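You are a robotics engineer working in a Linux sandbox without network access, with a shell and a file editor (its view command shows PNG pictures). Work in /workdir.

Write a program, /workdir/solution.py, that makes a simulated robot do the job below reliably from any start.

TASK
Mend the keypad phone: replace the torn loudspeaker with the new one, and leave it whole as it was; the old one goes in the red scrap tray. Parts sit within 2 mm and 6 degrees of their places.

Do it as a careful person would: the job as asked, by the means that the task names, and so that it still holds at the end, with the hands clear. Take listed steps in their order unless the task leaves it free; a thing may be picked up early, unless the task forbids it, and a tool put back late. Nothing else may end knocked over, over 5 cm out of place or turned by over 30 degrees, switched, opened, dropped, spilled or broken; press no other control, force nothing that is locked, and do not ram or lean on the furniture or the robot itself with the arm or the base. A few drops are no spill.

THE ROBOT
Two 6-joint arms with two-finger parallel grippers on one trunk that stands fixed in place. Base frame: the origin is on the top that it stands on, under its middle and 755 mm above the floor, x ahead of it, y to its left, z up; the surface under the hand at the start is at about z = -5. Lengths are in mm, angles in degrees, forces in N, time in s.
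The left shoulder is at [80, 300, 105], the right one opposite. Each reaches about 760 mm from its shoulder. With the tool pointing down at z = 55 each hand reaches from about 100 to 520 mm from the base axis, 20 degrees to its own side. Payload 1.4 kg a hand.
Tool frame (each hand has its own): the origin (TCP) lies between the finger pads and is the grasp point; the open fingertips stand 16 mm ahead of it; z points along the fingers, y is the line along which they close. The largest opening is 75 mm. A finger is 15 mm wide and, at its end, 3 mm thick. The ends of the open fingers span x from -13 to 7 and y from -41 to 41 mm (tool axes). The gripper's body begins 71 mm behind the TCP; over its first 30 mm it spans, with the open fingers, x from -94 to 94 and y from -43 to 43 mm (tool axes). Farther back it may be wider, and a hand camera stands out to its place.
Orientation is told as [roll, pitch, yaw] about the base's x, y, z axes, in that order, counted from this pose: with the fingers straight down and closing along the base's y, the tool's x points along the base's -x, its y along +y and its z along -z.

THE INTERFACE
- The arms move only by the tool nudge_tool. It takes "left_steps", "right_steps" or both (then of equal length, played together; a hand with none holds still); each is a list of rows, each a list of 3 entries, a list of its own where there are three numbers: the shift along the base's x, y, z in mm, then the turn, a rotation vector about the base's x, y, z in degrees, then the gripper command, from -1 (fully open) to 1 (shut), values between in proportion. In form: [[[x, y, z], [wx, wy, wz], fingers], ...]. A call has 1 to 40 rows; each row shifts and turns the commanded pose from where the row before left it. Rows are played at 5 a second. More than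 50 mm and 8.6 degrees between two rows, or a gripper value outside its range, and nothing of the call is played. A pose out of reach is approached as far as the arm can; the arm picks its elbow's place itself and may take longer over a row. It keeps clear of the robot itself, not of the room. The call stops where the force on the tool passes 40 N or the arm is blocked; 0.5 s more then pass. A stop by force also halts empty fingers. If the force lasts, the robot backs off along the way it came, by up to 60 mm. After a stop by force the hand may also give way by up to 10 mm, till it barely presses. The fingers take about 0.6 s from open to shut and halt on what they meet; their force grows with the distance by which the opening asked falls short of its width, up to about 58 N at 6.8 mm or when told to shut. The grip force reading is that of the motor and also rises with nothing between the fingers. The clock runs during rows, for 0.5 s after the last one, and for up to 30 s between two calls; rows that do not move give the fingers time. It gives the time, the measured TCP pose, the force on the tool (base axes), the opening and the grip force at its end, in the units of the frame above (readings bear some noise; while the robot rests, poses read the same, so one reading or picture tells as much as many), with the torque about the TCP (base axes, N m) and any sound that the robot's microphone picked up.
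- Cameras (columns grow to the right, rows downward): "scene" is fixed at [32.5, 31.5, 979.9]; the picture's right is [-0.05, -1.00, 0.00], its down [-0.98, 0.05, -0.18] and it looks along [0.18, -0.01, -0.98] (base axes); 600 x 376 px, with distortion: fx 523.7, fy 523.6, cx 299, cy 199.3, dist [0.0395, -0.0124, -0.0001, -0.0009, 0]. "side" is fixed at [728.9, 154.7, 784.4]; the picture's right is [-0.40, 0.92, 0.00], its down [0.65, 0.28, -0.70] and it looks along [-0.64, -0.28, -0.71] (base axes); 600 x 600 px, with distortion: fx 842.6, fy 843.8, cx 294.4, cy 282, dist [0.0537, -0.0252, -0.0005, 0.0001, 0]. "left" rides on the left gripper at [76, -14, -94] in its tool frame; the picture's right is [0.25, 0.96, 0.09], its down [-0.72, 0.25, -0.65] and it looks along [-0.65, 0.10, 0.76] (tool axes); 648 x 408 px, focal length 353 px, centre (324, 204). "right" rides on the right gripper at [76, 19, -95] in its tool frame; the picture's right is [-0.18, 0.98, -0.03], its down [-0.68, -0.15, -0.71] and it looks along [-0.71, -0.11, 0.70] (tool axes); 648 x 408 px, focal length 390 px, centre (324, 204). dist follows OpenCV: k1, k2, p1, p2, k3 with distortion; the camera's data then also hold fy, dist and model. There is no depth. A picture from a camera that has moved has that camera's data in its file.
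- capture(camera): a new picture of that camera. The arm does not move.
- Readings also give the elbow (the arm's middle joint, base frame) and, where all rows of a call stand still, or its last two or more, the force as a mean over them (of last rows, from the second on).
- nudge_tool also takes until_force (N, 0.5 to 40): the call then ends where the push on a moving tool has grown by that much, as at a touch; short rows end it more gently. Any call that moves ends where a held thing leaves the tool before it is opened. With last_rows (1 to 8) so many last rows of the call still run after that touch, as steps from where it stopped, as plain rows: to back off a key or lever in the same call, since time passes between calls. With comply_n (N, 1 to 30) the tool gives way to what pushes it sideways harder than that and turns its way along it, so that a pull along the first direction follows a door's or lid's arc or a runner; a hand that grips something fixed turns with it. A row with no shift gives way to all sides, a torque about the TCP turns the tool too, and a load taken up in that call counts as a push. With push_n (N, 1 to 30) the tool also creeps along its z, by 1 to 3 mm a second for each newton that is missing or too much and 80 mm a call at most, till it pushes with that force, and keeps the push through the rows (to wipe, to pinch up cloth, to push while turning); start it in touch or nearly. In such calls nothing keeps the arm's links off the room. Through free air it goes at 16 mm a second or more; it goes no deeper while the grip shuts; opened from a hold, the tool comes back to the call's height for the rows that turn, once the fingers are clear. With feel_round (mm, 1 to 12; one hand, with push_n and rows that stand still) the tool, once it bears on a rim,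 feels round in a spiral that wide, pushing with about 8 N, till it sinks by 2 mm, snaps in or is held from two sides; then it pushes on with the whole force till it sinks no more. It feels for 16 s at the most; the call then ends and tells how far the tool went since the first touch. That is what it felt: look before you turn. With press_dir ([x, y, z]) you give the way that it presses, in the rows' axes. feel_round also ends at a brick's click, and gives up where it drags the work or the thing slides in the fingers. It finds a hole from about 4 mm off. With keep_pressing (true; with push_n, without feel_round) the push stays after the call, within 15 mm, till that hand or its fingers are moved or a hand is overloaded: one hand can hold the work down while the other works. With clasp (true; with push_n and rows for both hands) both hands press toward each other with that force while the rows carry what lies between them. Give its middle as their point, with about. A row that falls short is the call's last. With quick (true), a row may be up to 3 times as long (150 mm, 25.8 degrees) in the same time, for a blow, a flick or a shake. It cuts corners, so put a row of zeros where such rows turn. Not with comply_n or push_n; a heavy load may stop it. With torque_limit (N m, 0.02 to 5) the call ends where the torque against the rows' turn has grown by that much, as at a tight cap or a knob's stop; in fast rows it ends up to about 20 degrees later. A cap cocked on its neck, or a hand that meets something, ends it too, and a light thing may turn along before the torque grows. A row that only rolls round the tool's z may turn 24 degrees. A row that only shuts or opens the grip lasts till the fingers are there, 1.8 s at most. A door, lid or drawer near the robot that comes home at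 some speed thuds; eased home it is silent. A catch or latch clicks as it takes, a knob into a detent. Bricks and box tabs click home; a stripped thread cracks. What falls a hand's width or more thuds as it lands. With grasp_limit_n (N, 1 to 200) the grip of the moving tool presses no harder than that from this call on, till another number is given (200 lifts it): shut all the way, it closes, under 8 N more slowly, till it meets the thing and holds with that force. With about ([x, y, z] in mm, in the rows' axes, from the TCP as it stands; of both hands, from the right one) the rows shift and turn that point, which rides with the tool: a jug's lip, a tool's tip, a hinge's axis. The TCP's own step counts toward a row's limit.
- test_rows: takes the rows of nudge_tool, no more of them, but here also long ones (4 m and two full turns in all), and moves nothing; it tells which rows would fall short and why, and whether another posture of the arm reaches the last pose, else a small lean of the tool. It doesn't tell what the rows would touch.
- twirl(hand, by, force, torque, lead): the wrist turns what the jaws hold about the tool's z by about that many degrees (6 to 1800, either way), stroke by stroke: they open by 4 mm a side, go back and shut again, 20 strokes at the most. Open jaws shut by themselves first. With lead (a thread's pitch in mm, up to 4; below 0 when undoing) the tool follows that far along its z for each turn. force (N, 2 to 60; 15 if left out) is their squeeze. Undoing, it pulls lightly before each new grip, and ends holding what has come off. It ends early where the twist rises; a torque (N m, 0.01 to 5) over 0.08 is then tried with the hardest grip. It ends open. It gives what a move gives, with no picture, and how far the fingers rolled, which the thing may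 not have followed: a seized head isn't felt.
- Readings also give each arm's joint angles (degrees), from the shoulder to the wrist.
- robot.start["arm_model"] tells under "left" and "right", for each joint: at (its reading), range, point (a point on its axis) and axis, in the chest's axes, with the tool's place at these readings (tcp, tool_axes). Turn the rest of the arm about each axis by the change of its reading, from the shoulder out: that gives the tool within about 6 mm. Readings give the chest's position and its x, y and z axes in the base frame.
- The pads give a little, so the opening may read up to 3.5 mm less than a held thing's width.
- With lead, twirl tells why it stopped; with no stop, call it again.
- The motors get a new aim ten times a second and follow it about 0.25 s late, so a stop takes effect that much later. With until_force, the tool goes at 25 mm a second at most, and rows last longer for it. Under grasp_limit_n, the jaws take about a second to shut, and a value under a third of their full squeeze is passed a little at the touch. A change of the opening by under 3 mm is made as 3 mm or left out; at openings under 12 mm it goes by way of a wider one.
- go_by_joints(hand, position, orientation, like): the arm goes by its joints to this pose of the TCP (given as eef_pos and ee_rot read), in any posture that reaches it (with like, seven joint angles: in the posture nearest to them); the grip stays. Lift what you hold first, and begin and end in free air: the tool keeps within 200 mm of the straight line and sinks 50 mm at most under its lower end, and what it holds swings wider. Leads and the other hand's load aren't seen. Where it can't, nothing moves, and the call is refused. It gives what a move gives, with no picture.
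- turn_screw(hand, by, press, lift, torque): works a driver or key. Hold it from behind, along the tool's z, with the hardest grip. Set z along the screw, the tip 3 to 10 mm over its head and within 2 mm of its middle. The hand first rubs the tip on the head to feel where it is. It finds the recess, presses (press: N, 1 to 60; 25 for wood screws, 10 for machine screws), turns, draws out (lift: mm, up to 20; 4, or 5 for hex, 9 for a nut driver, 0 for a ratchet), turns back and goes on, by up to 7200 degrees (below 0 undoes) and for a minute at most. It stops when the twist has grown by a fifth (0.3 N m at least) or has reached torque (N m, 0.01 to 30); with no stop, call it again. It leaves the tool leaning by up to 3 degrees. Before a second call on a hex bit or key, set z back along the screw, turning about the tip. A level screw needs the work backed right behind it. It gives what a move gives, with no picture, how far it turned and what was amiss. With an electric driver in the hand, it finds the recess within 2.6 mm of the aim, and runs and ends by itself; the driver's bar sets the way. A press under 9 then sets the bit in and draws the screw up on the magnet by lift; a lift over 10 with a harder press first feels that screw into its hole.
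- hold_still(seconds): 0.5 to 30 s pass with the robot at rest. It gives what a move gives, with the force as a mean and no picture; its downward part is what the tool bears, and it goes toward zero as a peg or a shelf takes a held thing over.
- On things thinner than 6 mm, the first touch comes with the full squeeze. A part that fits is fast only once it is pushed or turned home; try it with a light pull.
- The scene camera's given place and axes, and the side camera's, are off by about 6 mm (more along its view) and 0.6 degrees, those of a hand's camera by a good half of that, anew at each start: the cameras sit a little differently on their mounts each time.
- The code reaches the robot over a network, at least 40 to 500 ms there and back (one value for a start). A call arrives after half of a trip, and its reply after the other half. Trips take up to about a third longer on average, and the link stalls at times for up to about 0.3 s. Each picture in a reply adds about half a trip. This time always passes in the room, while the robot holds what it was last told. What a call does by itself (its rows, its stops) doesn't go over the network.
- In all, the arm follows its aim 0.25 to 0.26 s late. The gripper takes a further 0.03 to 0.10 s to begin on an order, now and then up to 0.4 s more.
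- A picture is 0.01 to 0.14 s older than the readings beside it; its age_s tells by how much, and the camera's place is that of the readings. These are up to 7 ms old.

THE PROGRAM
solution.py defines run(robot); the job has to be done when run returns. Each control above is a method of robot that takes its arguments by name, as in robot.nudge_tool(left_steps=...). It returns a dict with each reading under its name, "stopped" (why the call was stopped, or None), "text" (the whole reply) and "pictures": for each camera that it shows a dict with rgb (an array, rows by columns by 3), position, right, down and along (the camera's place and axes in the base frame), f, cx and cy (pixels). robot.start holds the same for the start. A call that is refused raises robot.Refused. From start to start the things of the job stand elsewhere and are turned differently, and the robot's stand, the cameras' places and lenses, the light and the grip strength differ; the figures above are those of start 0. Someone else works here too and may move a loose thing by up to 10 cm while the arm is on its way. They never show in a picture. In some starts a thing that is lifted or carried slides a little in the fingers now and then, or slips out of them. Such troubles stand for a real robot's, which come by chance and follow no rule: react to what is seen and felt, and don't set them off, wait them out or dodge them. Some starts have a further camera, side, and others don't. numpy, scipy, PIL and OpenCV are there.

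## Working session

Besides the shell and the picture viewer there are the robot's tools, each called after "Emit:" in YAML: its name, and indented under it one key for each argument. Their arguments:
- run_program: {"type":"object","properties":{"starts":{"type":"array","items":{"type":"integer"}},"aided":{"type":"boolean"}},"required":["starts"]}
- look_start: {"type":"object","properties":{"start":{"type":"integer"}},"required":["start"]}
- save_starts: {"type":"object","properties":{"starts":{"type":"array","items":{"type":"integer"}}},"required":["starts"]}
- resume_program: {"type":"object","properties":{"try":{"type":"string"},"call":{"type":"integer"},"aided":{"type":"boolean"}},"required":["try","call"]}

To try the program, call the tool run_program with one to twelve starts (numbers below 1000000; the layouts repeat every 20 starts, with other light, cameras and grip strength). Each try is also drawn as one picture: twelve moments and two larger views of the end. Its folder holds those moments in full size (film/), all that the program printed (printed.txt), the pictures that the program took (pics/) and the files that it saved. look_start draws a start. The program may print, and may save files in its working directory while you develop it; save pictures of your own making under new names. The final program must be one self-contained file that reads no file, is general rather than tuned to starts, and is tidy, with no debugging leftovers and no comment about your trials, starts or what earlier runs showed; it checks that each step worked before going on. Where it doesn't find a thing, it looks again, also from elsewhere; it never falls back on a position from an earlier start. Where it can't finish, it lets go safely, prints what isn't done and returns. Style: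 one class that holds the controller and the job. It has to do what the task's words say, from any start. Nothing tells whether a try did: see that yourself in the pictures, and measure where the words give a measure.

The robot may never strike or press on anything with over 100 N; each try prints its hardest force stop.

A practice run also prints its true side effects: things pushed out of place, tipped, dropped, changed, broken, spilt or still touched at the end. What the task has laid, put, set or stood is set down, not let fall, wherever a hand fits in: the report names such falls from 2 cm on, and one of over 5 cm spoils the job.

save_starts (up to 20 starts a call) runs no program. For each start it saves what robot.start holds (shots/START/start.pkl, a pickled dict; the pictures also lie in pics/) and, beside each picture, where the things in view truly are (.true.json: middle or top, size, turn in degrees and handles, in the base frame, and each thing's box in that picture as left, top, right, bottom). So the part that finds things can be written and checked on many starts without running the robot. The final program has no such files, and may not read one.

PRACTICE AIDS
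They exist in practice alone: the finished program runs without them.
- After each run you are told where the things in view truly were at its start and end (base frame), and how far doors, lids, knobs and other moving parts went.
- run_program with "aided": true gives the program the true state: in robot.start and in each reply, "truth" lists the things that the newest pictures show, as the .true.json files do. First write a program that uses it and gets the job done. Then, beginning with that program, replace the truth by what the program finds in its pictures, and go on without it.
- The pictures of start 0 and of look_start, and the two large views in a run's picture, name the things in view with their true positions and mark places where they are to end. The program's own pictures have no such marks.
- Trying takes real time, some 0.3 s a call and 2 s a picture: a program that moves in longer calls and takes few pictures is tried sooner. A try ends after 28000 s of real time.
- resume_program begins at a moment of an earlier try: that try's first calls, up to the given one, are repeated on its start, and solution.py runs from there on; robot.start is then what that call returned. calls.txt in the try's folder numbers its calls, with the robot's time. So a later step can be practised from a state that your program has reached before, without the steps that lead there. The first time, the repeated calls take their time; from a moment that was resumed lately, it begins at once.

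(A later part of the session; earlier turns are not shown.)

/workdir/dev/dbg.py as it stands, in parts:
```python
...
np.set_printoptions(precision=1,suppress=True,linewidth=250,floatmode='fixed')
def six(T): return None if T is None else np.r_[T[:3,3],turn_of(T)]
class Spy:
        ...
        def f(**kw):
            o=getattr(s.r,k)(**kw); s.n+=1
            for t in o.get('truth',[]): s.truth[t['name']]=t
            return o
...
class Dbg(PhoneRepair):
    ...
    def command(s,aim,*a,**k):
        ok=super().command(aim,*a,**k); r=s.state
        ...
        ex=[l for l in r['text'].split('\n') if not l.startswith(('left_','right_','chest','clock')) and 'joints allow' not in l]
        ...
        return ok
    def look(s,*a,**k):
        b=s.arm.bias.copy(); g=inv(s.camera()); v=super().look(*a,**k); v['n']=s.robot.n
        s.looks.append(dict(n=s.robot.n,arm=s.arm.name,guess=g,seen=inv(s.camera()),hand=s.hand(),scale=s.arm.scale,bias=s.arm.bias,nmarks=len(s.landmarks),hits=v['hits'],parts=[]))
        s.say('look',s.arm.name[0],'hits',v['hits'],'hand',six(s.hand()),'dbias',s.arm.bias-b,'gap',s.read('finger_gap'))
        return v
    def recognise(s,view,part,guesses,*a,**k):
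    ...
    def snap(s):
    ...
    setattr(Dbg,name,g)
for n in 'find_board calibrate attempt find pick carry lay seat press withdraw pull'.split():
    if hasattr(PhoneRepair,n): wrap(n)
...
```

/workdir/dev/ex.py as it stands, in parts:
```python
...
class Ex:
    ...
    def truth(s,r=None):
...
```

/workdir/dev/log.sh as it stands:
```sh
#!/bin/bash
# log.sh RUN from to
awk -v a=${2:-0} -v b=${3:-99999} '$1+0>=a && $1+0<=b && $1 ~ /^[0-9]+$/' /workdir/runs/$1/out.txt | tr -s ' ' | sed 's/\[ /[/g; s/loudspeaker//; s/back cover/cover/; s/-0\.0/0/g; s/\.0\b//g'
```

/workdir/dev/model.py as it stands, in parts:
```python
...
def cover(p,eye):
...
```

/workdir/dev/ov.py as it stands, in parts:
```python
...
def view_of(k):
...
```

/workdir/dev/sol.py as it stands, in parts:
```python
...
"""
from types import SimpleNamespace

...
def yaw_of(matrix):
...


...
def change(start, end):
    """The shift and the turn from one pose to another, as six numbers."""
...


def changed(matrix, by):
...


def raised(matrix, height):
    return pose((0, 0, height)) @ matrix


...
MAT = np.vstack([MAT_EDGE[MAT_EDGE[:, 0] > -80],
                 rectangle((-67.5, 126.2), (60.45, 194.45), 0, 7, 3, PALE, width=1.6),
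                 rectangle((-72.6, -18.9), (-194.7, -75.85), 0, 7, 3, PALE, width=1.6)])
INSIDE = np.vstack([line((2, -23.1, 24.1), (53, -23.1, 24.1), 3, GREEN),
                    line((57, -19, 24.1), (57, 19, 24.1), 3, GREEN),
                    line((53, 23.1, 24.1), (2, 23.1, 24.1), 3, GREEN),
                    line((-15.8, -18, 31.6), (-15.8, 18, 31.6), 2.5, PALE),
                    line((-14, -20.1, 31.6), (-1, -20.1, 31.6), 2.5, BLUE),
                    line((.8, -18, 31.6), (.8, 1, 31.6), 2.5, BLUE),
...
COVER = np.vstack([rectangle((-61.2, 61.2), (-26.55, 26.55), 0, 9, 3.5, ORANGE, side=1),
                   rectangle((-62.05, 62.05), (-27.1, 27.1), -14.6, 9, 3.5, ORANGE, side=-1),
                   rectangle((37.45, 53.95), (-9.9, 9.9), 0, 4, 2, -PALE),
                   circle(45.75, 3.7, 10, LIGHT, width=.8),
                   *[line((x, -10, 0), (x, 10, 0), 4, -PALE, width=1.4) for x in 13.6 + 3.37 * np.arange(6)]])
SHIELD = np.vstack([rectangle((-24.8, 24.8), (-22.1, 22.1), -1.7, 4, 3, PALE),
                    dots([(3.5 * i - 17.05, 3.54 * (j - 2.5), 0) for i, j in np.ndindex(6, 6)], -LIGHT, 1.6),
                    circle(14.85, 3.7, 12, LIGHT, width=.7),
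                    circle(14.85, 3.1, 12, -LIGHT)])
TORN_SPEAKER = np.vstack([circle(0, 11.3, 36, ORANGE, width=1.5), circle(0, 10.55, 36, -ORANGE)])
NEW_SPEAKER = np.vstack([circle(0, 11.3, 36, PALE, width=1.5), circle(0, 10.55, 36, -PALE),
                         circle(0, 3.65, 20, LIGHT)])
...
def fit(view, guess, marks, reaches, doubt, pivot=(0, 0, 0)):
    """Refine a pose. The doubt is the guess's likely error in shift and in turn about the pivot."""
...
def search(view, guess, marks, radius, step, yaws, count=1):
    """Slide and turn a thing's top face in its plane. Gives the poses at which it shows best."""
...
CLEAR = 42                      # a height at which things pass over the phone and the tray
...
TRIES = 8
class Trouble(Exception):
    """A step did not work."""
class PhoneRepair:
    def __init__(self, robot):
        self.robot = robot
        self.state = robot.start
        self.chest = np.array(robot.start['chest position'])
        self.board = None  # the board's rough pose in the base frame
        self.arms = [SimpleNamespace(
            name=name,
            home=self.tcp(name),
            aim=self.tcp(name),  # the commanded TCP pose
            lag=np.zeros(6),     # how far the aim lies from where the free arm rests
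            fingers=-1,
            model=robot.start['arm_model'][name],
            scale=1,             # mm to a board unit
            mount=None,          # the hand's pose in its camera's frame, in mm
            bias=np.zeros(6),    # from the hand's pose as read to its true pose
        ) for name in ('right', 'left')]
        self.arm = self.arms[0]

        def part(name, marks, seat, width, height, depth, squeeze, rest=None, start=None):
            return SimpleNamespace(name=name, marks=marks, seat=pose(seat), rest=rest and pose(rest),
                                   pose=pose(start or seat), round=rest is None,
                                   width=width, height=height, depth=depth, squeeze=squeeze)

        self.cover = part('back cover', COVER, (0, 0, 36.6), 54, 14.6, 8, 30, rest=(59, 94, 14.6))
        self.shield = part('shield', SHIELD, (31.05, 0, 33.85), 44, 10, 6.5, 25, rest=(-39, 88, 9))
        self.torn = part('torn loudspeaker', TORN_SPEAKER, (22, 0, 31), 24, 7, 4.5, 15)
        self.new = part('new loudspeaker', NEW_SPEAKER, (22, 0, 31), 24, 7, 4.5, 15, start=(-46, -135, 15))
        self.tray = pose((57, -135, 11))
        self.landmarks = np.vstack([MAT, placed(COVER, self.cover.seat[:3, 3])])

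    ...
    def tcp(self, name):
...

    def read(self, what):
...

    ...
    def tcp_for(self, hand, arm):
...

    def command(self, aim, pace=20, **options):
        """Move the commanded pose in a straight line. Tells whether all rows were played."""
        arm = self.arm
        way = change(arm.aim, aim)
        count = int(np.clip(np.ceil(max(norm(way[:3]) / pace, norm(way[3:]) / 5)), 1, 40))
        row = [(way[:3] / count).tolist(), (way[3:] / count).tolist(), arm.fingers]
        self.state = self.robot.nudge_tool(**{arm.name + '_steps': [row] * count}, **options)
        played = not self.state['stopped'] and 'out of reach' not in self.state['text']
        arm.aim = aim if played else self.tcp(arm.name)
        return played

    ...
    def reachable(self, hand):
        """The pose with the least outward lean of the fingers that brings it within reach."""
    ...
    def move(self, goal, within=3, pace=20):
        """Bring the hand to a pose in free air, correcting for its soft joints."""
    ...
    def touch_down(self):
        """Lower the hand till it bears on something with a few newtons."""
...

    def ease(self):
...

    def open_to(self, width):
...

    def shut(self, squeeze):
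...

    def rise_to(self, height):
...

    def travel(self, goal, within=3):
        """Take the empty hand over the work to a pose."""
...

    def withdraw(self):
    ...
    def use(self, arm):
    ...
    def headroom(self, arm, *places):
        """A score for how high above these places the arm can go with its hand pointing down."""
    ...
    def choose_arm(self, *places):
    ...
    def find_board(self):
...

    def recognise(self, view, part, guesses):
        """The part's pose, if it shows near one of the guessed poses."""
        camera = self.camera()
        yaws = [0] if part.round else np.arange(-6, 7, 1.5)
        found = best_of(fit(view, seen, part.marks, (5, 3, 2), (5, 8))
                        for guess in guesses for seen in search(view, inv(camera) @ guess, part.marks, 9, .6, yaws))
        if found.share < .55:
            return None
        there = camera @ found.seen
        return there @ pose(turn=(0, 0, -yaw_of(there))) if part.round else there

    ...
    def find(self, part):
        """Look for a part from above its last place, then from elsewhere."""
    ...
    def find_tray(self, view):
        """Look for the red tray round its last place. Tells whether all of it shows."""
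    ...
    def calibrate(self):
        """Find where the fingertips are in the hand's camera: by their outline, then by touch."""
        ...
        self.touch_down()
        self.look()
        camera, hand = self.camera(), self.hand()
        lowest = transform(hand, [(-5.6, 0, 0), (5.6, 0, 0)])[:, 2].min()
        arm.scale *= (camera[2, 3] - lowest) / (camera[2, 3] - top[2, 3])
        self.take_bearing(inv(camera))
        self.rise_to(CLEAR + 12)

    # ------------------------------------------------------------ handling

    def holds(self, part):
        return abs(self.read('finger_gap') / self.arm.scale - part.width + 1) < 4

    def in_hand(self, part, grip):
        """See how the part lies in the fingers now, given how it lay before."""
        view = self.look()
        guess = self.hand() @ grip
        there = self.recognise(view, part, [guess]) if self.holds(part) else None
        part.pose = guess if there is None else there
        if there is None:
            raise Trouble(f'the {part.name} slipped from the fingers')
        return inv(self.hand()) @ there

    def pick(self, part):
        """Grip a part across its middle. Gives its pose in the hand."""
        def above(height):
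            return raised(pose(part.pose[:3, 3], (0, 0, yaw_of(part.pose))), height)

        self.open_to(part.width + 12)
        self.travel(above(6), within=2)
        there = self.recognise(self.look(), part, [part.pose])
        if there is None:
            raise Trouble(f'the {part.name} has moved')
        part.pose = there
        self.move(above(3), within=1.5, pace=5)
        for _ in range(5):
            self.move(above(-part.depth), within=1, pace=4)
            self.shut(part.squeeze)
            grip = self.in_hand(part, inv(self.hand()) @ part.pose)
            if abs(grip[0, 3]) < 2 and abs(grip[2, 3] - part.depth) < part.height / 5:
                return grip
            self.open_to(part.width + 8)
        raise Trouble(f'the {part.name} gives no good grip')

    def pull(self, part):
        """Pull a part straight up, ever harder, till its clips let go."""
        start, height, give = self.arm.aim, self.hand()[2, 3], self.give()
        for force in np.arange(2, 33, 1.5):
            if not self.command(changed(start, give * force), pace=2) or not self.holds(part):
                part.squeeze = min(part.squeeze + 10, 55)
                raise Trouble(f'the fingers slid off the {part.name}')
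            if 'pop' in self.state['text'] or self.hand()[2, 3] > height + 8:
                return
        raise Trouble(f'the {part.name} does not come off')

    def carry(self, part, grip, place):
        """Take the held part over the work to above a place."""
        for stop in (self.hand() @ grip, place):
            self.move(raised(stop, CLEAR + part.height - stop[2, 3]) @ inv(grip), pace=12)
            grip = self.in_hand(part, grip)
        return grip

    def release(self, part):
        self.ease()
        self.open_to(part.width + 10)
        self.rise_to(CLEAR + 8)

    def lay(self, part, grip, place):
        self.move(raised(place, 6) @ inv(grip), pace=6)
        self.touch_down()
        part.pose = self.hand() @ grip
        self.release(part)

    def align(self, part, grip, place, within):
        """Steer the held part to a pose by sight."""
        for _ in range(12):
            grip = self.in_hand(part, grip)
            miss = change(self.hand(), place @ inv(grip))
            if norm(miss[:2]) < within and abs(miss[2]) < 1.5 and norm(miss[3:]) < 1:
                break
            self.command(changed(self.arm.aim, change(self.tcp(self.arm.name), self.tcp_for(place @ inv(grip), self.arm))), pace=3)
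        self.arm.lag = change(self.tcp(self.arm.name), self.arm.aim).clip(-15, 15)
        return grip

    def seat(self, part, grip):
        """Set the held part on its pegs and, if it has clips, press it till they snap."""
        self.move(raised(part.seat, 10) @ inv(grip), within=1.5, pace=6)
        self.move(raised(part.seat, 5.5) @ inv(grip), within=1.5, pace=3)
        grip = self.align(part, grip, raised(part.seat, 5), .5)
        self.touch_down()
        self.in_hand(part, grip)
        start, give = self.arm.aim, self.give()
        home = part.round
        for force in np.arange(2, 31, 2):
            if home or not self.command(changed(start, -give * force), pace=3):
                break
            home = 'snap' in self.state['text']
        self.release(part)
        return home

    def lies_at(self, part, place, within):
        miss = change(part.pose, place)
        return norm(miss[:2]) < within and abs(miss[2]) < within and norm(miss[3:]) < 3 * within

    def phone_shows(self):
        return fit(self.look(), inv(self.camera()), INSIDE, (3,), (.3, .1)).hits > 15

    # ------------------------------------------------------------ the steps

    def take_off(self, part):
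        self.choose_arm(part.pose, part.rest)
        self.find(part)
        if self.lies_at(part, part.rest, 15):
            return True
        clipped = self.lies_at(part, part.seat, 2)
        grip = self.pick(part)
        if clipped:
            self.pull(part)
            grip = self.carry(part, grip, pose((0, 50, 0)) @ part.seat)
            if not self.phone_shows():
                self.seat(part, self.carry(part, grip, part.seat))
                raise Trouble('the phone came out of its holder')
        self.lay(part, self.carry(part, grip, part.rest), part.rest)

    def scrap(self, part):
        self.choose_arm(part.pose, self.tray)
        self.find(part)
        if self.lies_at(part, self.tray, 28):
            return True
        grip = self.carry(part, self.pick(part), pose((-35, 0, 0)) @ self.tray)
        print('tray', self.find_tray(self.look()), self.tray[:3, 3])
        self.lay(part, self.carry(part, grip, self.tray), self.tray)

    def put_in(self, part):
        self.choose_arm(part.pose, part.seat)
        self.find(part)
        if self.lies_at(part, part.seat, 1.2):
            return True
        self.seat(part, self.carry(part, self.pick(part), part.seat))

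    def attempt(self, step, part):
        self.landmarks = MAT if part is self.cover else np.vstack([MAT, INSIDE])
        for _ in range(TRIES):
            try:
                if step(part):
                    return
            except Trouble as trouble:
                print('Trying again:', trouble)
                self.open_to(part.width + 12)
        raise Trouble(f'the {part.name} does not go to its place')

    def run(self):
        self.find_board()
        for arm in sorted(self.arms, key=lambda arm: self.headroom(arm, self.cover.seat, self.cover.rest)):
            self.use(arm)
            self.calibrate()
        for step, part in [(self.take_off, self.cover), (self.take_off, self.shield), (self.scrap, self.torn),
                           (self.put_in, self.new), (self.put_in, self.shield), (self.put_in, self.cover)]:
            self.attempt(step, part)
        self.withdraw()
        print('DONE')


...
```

View /workdir/view/a.png

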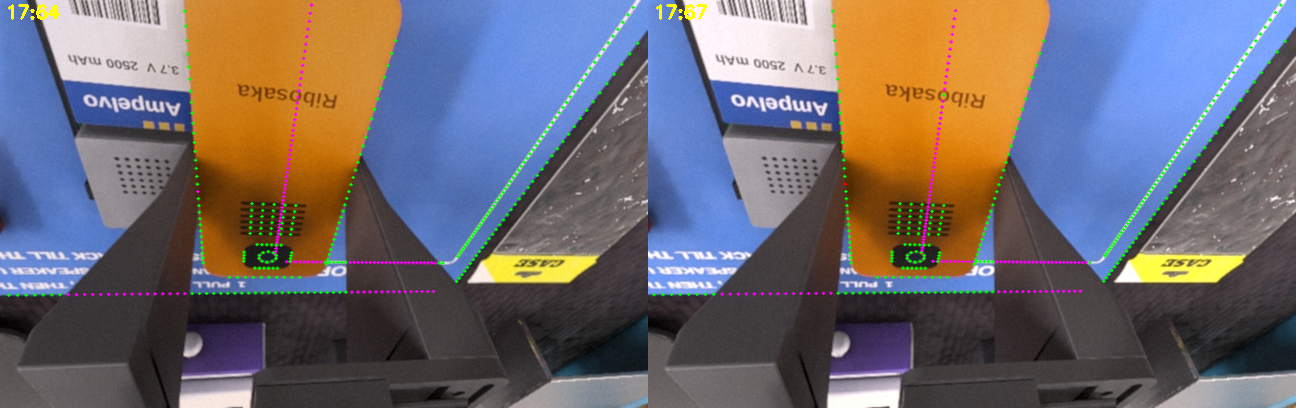

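```bash
cd /workdir/dev && python3 - <<'E'
t=open('tail.py').read()
a=t.index("    # ------------------------------------------------------------ handling")
t=t[:a]+'''    # ------------------------------------------------------------ handling

    def holds(self, part):
        return self.arm.fingers == 1 and abs(self.read('finger_gap') / self.arm.scale - part.width + 1) < 4

    def lies_at(self, part, place, within):
        miss = change(part.pose, place)
        return norm(miss[:2]) < within and abs(miss[2]) < within and norm(miss[3:]) < 3 * within

    def check_grip(self, part):
        """See how the held part lies in the fingers now."""
        view = self.look()
        hand = self.hand()
        part.pose = hand @ part.grip
        if not self.holds(part):
            raise Trouble(f'the {part.name} slipped from the fingers')
        there = self.recognise(view, part, [part.pose], .75)
        if there is None:
            there = self.recognise(view, part, [hand @ pose((0, 0, slide), (0, pitch, 0)) @ part.grip
                                                for slide in (0, -4) for pitch in range(-24, 25, 6)])
        if there is None:
            raise Trouble(f'the {part.name} lies askew in the fingers')
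        part.pose, part.grip = there, inv(hand) @ there

    def bring(self, part, place, **how):
        self.move(place @ inv(part.grip), **how)

    def pick(self, part, offset=0):
        """Grip a part across its width, so far along it from its middle."""
        def above(height):
            return pose(part.pose[:3, 3], (0, 0, yaw_of(part.pose))) @ pose((offset, 0, height))

        self.open_to(part.width + 12)
        self.travel(above(6), within=2)
        there = self.recognise(self.look(), part, [part.pose])
        if there is None:
            raise Trouble(f'the {part.name} has moved')
        part.pose = there
        self.move(above(3), within=1.5, pace=5)
        for _ in range(5):
            self.move(above(-part.depth), within=1, pace=4)
            self.shut(part.squeeze)
            part.grip = inv(self.hand()) @ part.pose
            self.check_grip(part)
            if abs(part.grip[0, 3] + offset) < 2 and abs(part.grip[2, 3] - part.depth) < part.height / 5:
                return
            self.open_to(part.width + 8)
        raise Trouble(f'the {part.name} gives no good grip')

    def pull(self, part):
        """Pull the held part straight up, ever harder, till its clips let go."""
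        start, height, give = self.arm.aim, self.hand()[2, 3], self.give()
        self.sound = None
        for force in np.arange(2, 33, 1.5):
            if not self.command(changed(start, give * force), pace=2) or not self.holds(part):
                part.squeeze = min(part.squeeze + 10, 55)
                raise Trouble(f'the fingers slid off the {part.name}')
            if self.sound == 'pop' or self.hand()[2, 3] > height + 8:
                return
        raise Trouble(f'the {part.name} does not come off')

    def push(self):
        """Push straight down, ever harder, till clips snap."""
        start, give = self.arm.aim, self.give()
        for force in np.arange(2, 31, 2):
            if self.sound == 'snap' or not self.command(changed(start, -give * force), pace=3):
                return

    def press(self, place):
        """Push on a place with the shut fingers."""
        self.shut(20)
        self.travel(raised(place, 10), within=2)
        self.touch_down()
        self.push()
        self.ease()
        self.rise_to(CLEAR + 8)

    def carry(self, part, place):
        """Take the held part over the work to above a place."""
        for stop in (self.hand() @ part.grip, place):
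            self.bring(part, raised(stop, CLEAR + part.height - stop[2, 3]), pace=12)
            self.check_grip(part)

    def release(self, part):
        self.ease()
        self.open_to(part.width + 10)
        self.rise_to(CLEAR + 8)

    def lay(self, part, place):
        self.bring(part, raised(place, 6), pace=6)
        self.touch_down()
        part.pose = self.hand() @ part.grip
        self.release(part)

    def align(self, part, place, within):
        """Steer the held part to a pose by sight."""
        arm = self.arm
        self.bring(part, place, within=1.5, pace=4)
        for _ in range(12):
            self.check_grip(part)
            goal = self.reachable(place @ inv(part.grip))
            miss = change(self.hand(), goal)
            if norm(miss[:2]) < within and abs(miss[2]) < 1 + within and norm(miss[3:]) < 2 * within:
                break
            self.command(changed(arm.aim, change(self.tcp(arm.name), self.tcp_for(goal, arm))), pace=3)
        arm.lag = change(self.tcp(arm.name), arm.aim).clip(-15, 15)

    def seat(self, part):
        """Set the held part between its pegs and, if it has clips, push it home."""
        self.sound = None
        self.align(part, raised(part.seat, 12), 1)
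        for _ in range(4):
            self.align(part, raised(part.seat, 5), .5)
            self.touch_down()
            self.check_grip(part)
            if self.sound == 'snap' or self.lies_at(part, raised(part.seat, 0 if part.round else 1.2), 1.3):
                if not part.round:
                    self.push()
                break
        self.release(part)

    def let_go(self, part):
        """Free the hand after trouble; a part that it has lifted is first laid aside."""
        if self.arm.fingers == 1 and part.grip is not None:
            part.pose = self.hand() @ part.grip
        if self.holds(part) and part.pose[2, 3] > part.seat[2, 3] + 4:
            self.bring(part, raised(part.pose, CLEAR + part.height - part.pose[2, 3]))
            self.bring(part, raised(part.rest, CLEAR))
            self.lay(part, part.rest)
        self.release(part)

    # ------------------------------------------------------------ the steps
    # Each step tells whether its part is seen to be in place, and otherwise takes it there.

    def take_off(self, part):
        self.choose_arm(part.pose, part.rest)
        self.find(part)
        if self.lies_at(part, part.rest, 15):
            return True
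        if not self.lies_at(part, part.seat, 5):
            self.pick(part)
            self.carry(part, part.rest)
        else:
            self.pick(part, part.offset)
            self.pull(part)
            self.carry(part, part.rest)
            if self.recognise(self.look(), part.over, [part.over.seat], .35) is None:
                self.carry(part, part.seat)
                self.seat(part)
                if self.sound != 'snap':
                    self.press(part.seat @ pose((1.6 * part.offset, 0, 0)))
                raise Trouble('the phone came out of its holder')
        self.lay(part, part.rest)
        return False

    def scrap(self, part):
        self.choose_arm(part.pose, self.tray)
        self.find(part)
        if self.lies_at(part, self.tray, 28):
            return True
        self.pick(part)
        self.carry(part, pose((-35, 0, 0)) @ self.tray)
        print('tray', self.find_tray(self.look()), self.tray[:3, 3])
        self.carry(part, self.tray)
        self.lay(part, self.tray)
        return False

    def put_in(self, part):
        self.choose_arm(part.pose, part.seat)
        self.find(part)
        if not part.round and self.sound != 'snap' and self.lies_at(part, raised(part.seat, 2), 2.5):
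            self.press(part.seat)
            self.find(part)
        if self.lies_at(part, part.seat, 1.5 if part.round or self.sound == 'snap' else .7):
            return True
        self.pick(part)
        if not part.round and self.lies_at(part, part.seat, 3):
            self.pull(part)
        self.carry(part, part.seat)
        self.seat(part)
        return False

    def attempt(self, step, part):
        self.sound = None
        self.landmarks = MAT if part is self.cover or step == self.take_off else np.vstack([MAT, INSIDE])
        for _ in range(TRIES):
            try:
                if step(part):
                    return
            except Trouble as trouble:
                print('Trying again:', trouble)
                self.let_go(part)
        raise Trouble(f'the {part.name} does not go to its place')

    def run(self):
        self.find_board()
        for arm in sorted(self.arms, key=lambda arm: self.headroom(arm, self.cover.seat, self.cover.rest)):
            self.use(arm)
            self.calibrate()
        for step, part in [(self.take_off, self.cover), (self.take_off, self.shield), (self.scrap, self.torn),
                           (self.put_in, self.new), (self.put_in, self.shield), (self.put_in, self.cover)]:
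            self.attempt(step, part)
        self.withdraw()
        print('DONE')


def run(robot):
    PhoneRepair(robot).run()
'''
a=t.index("        def part(name"); b=t.index("        self.tray = pose(")
t=t[:a]+'''        def part(name, marks, seat, rest, width, height, depth, squeeze, over=None, offset=0, start=None):
            return SimpleNamespace(name=name, marks=marks, seat=pose(seat), rest=pose((*rest, height)),
                                   pose=pose(start or seat), grip=None, over=over, round=over is None,
                                   width=width, height=height, depth=depth, offset=offset, squeeze=squeeze)

        self.torn = part('torn loudspeaker', TORN_SPEAKER, (22, 0, 31), (-15, -65), 24, 7, 4.5, 15)
        self.new = part('new loudspeaker', NEW_SPEAKER, (22, 0, 31), (-15, -65), 24, 7, 4.5, 15, start=(-46, -135, 15))
        self.shield = part('shield', SHIELD, (31.05, 0, 33.9), (-39, 88), 44, 9, 6.5, 30, self.torn, -12)
        self.cover = part('back cover', COVER, (0, 0, 36.8), (59, 94), 54, 14.6, 8, 30, self.shield)
        self.sound = None  # what clips were last heard to do: 'snap' home or 'pop' free
'''+t[b:]
t=t.replace("""        played = not self.state['stopped']""","""        self.sound = (re.findall(r'\\b(snap|pop)\\b', self.state['text']) or [self.sound])[-1]
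        played = not self.state['stopped']""")
t=t.replace("def recognise(self, view, part, guesses):","def recognise(self, view, part, guesses, share=.55):").replace("if found.share < .55:\n            return None","if found.share < share:\n            return None")
open('tail.py','w').write(t)
h=open('head.py').read().replace("from types import","import re\nfrom types import"); open('head.py','w').write(h)
d=open('dbg.py').read()
d=d.replace("hits=v['hits'],parts=[]))","hits=v['hits'],parts=[],truth={k:t for k,t in s.robot.truth.items() if k in THINGS}))")
d=d.replace("def six(","THINGS=('new loudspeaker','torn loudspeaker','phone body','back cover','speaker shield','scrap tray','repair board','phone battery')\ndef six(")
d=d.replace("seat press withdraw pull","seat press withdraw pull let_go")
open('dbg.py','w').write(d)
E
cat head.py tail.py > sol.py; cp ../solution.py exp_pull.py; printf "import sys; sys.path.insert(0,'/workdir/dev')\nfrom dbg import run\n" > ../solution.py
cat > t10.py <<'E'
from ov import *
for run,n,M,s in [(0,74,SHIELD,31),(2,72,SHIELD,31),(4,71,SHIELD,31),(17,122,SHIELD,31),(8,76,SHIELD,31),(0,115,TORN_SPEAKER,22),(2,113,TORN_SPEAKER,22),(4,113,TORN_SPEAKER,22),(17,167,TORN_SPEAKER,22),(8,120,TORN_SPEAKER,22),(8,120,SHIELD,31)]:
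    k=look(f'015_start{run}',n); v=view_of(k); f=fit(v,search(v,k['seen']@pose((s,0,24+s/3.1)),M,9,.6,[0])[0],M,(5,3,2),(5,8)); print(run,n,round(f.share,2),(inv(k['seen'])@f.seen)[:3,3].round(1))
E
python3 t10.py; ls ../runs/015_start4; grep -o "torn[a-z ]*" -r ../runs/015_start4/*.txt | sort | uniq -c | head -3
```

```text
0 74 0.81 [29.1 -0.4 33.8]
2 72 0.98 [32.3 -2.4 31.5]
4 71 0.83 [29.7 -1.1 33.1]
17 122 0.18 [36.   4.3 34.4]
8 76 0.88 [30.  -0.1 35.1]
0 115 1.0 [22.3 -0.2 30.6]
2 113 1.0 [21.8  0.1 31.1]
4 113 1.0 [21.1  0.4 31.7]
17 167 1.0 [21.9 -0.  30.9]
8 120 0.0 [16.6  1.2 31.1]
8 120 0.12 [32.4  0.1 34.7]
calls.txt
dbg.pkl
film
film.png
out.txt
pics
printed.txt
solution.py
      9 ../runs/015_start4/out.txt:torn loudspeaker 
      7 ../runs/015_start4/out.txt:torn loudspeaker t
```

```bash
cd /workdir && dev/log.sh 015_start17 116 137 | grep look| cut -c1-110; python3 dev/ov.py 015_start 17:122,0:74 1 2
```

```text
 117 look l hits 139 hand [1.9 48.7 47.2 0.9 0.5 0] dbias [1.5 0.4 0.9 0.2 -0.3 0.1] gap 55.7
 118 look l hits 140 hand [2.6 49.1 46.9 0.9 0.5 0] dbias [0.6 0.4 -0.4 0 0 0] gap 55.7
 120 look l hits 139 hand [3.4 49.6 47.5 0.7 0.4 0] dbias [0.6 0.1 -0.4 0 0 0] gap 55.7
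 122 look l hits 108 hand [58.1 96.7 49.7 1.1 -0.7 0] dbias [2.7 2.6 0.6 0.5 -0.9 -0.1] gap 55.7
 135 look l hits 147 hand [53.8 94.2 52.2 0 0.2 0.4] dbias [0.9 1.3 0.3 0.2 0.2 0.3] gap 74.8
 137 look l hits 209 hand [23.7 -2.6 54.6 -0.9 0.3 -0.3] dbias [-4.2 -3.1 -0.1 -0.7 0.8 -0.1] gap 74.8
```

View /workdir/view/a.png

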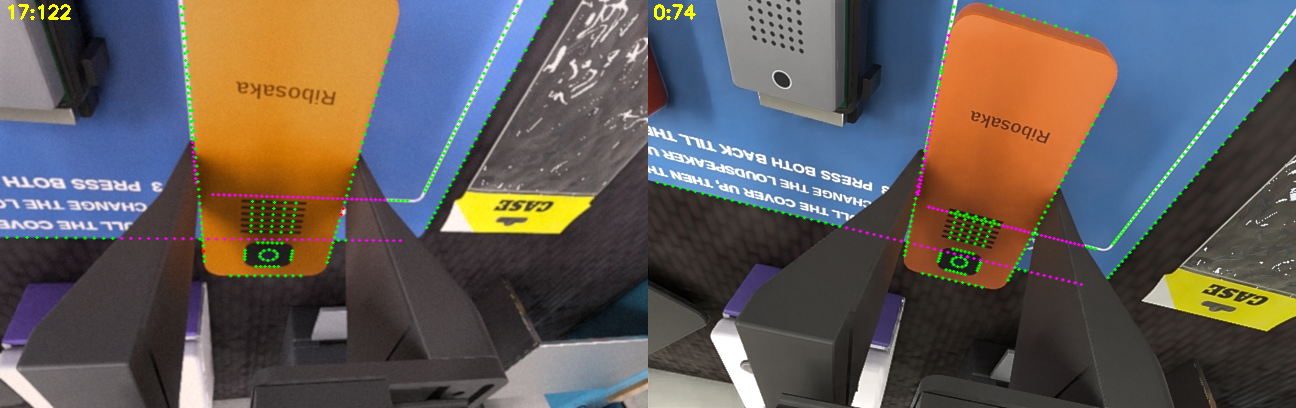

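```bash
cd /workdir/dev && python3 - <<'E'
t=open('tail.py').read()
a=t.index("        if not self.lies_at(part, part.seat, 5):"); b=t.index("    def scrap")
t=t[:a]+'''        clipped = self.lies_at(part, part.seat, 5)
        self.pick(part, part.offset if clipped else 0)
        if clipped:
            self.pull(part)
            if not self.phone_stayed(part):
                self.carry(part, part.seat)
                self.seat(part)
                if self.sound != 'snap':
                    self.press(part.seat @ pose((1.6 * part.offset, 0, 0)))
                raise Trouble('the phone came out of its holder')
        self.carry(part, part.rest)
        self.lay(part, part.rest)
        return False

'''+t[b:]
t=t.replace('''    def let_go(self''','''    def phone_stayed(self, part):
        """Take a pulled part aside. Tells whether what it covered is still in the holder."""
        for stop in (pose((20, 62, 0)), part.rest):
            self.carry(part, stop)
            if self.recognise(self.look(), part.over, [part.over.seat], .35) is not None:
                return True
        return False

    def let_go(self''')
open('tail.py','w').write(t)
E
cat head.py tail.py > sol.py; cat > sum.py <<'E'
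"""sum.py PREFIX : summary of a batch"""
import sys,glob,re
for d in sorted(glob.glob(f'/workdir/runs/{sys.argv[1]}*'),key=lambda d:int(d.split('start')[1])):
    o=[]
    for l in open(d+'/out.txt'):
        w=l.split()
        if not w: continue
        if w[0].isdigit(): n=w[0]
        if '> attempt' in l: o.append(f'|{n}{w[3][0]}')
        elif '!!' in l: o.append(n+('P' if 'pop' in l.replace('stopp','') else 'S' if 'snap' in l else '!'+re.sub(r".*?\[.","",l,count=1)[:60].strip()))
        elif '> press' in l: o.append(n+'press')
        elif not w[0].isdigit() and l[0]!=' ' and not l.startswith(('tray True','Traceback')): o.append(f"[{n} {l.strip().replace('Trying again: ','').replace('loudspeaker ','').replace('the ','')[:50]}]")
    print(d.split('start')[1],' '.join(o)[:900])
E
```

```text
(no output)
```

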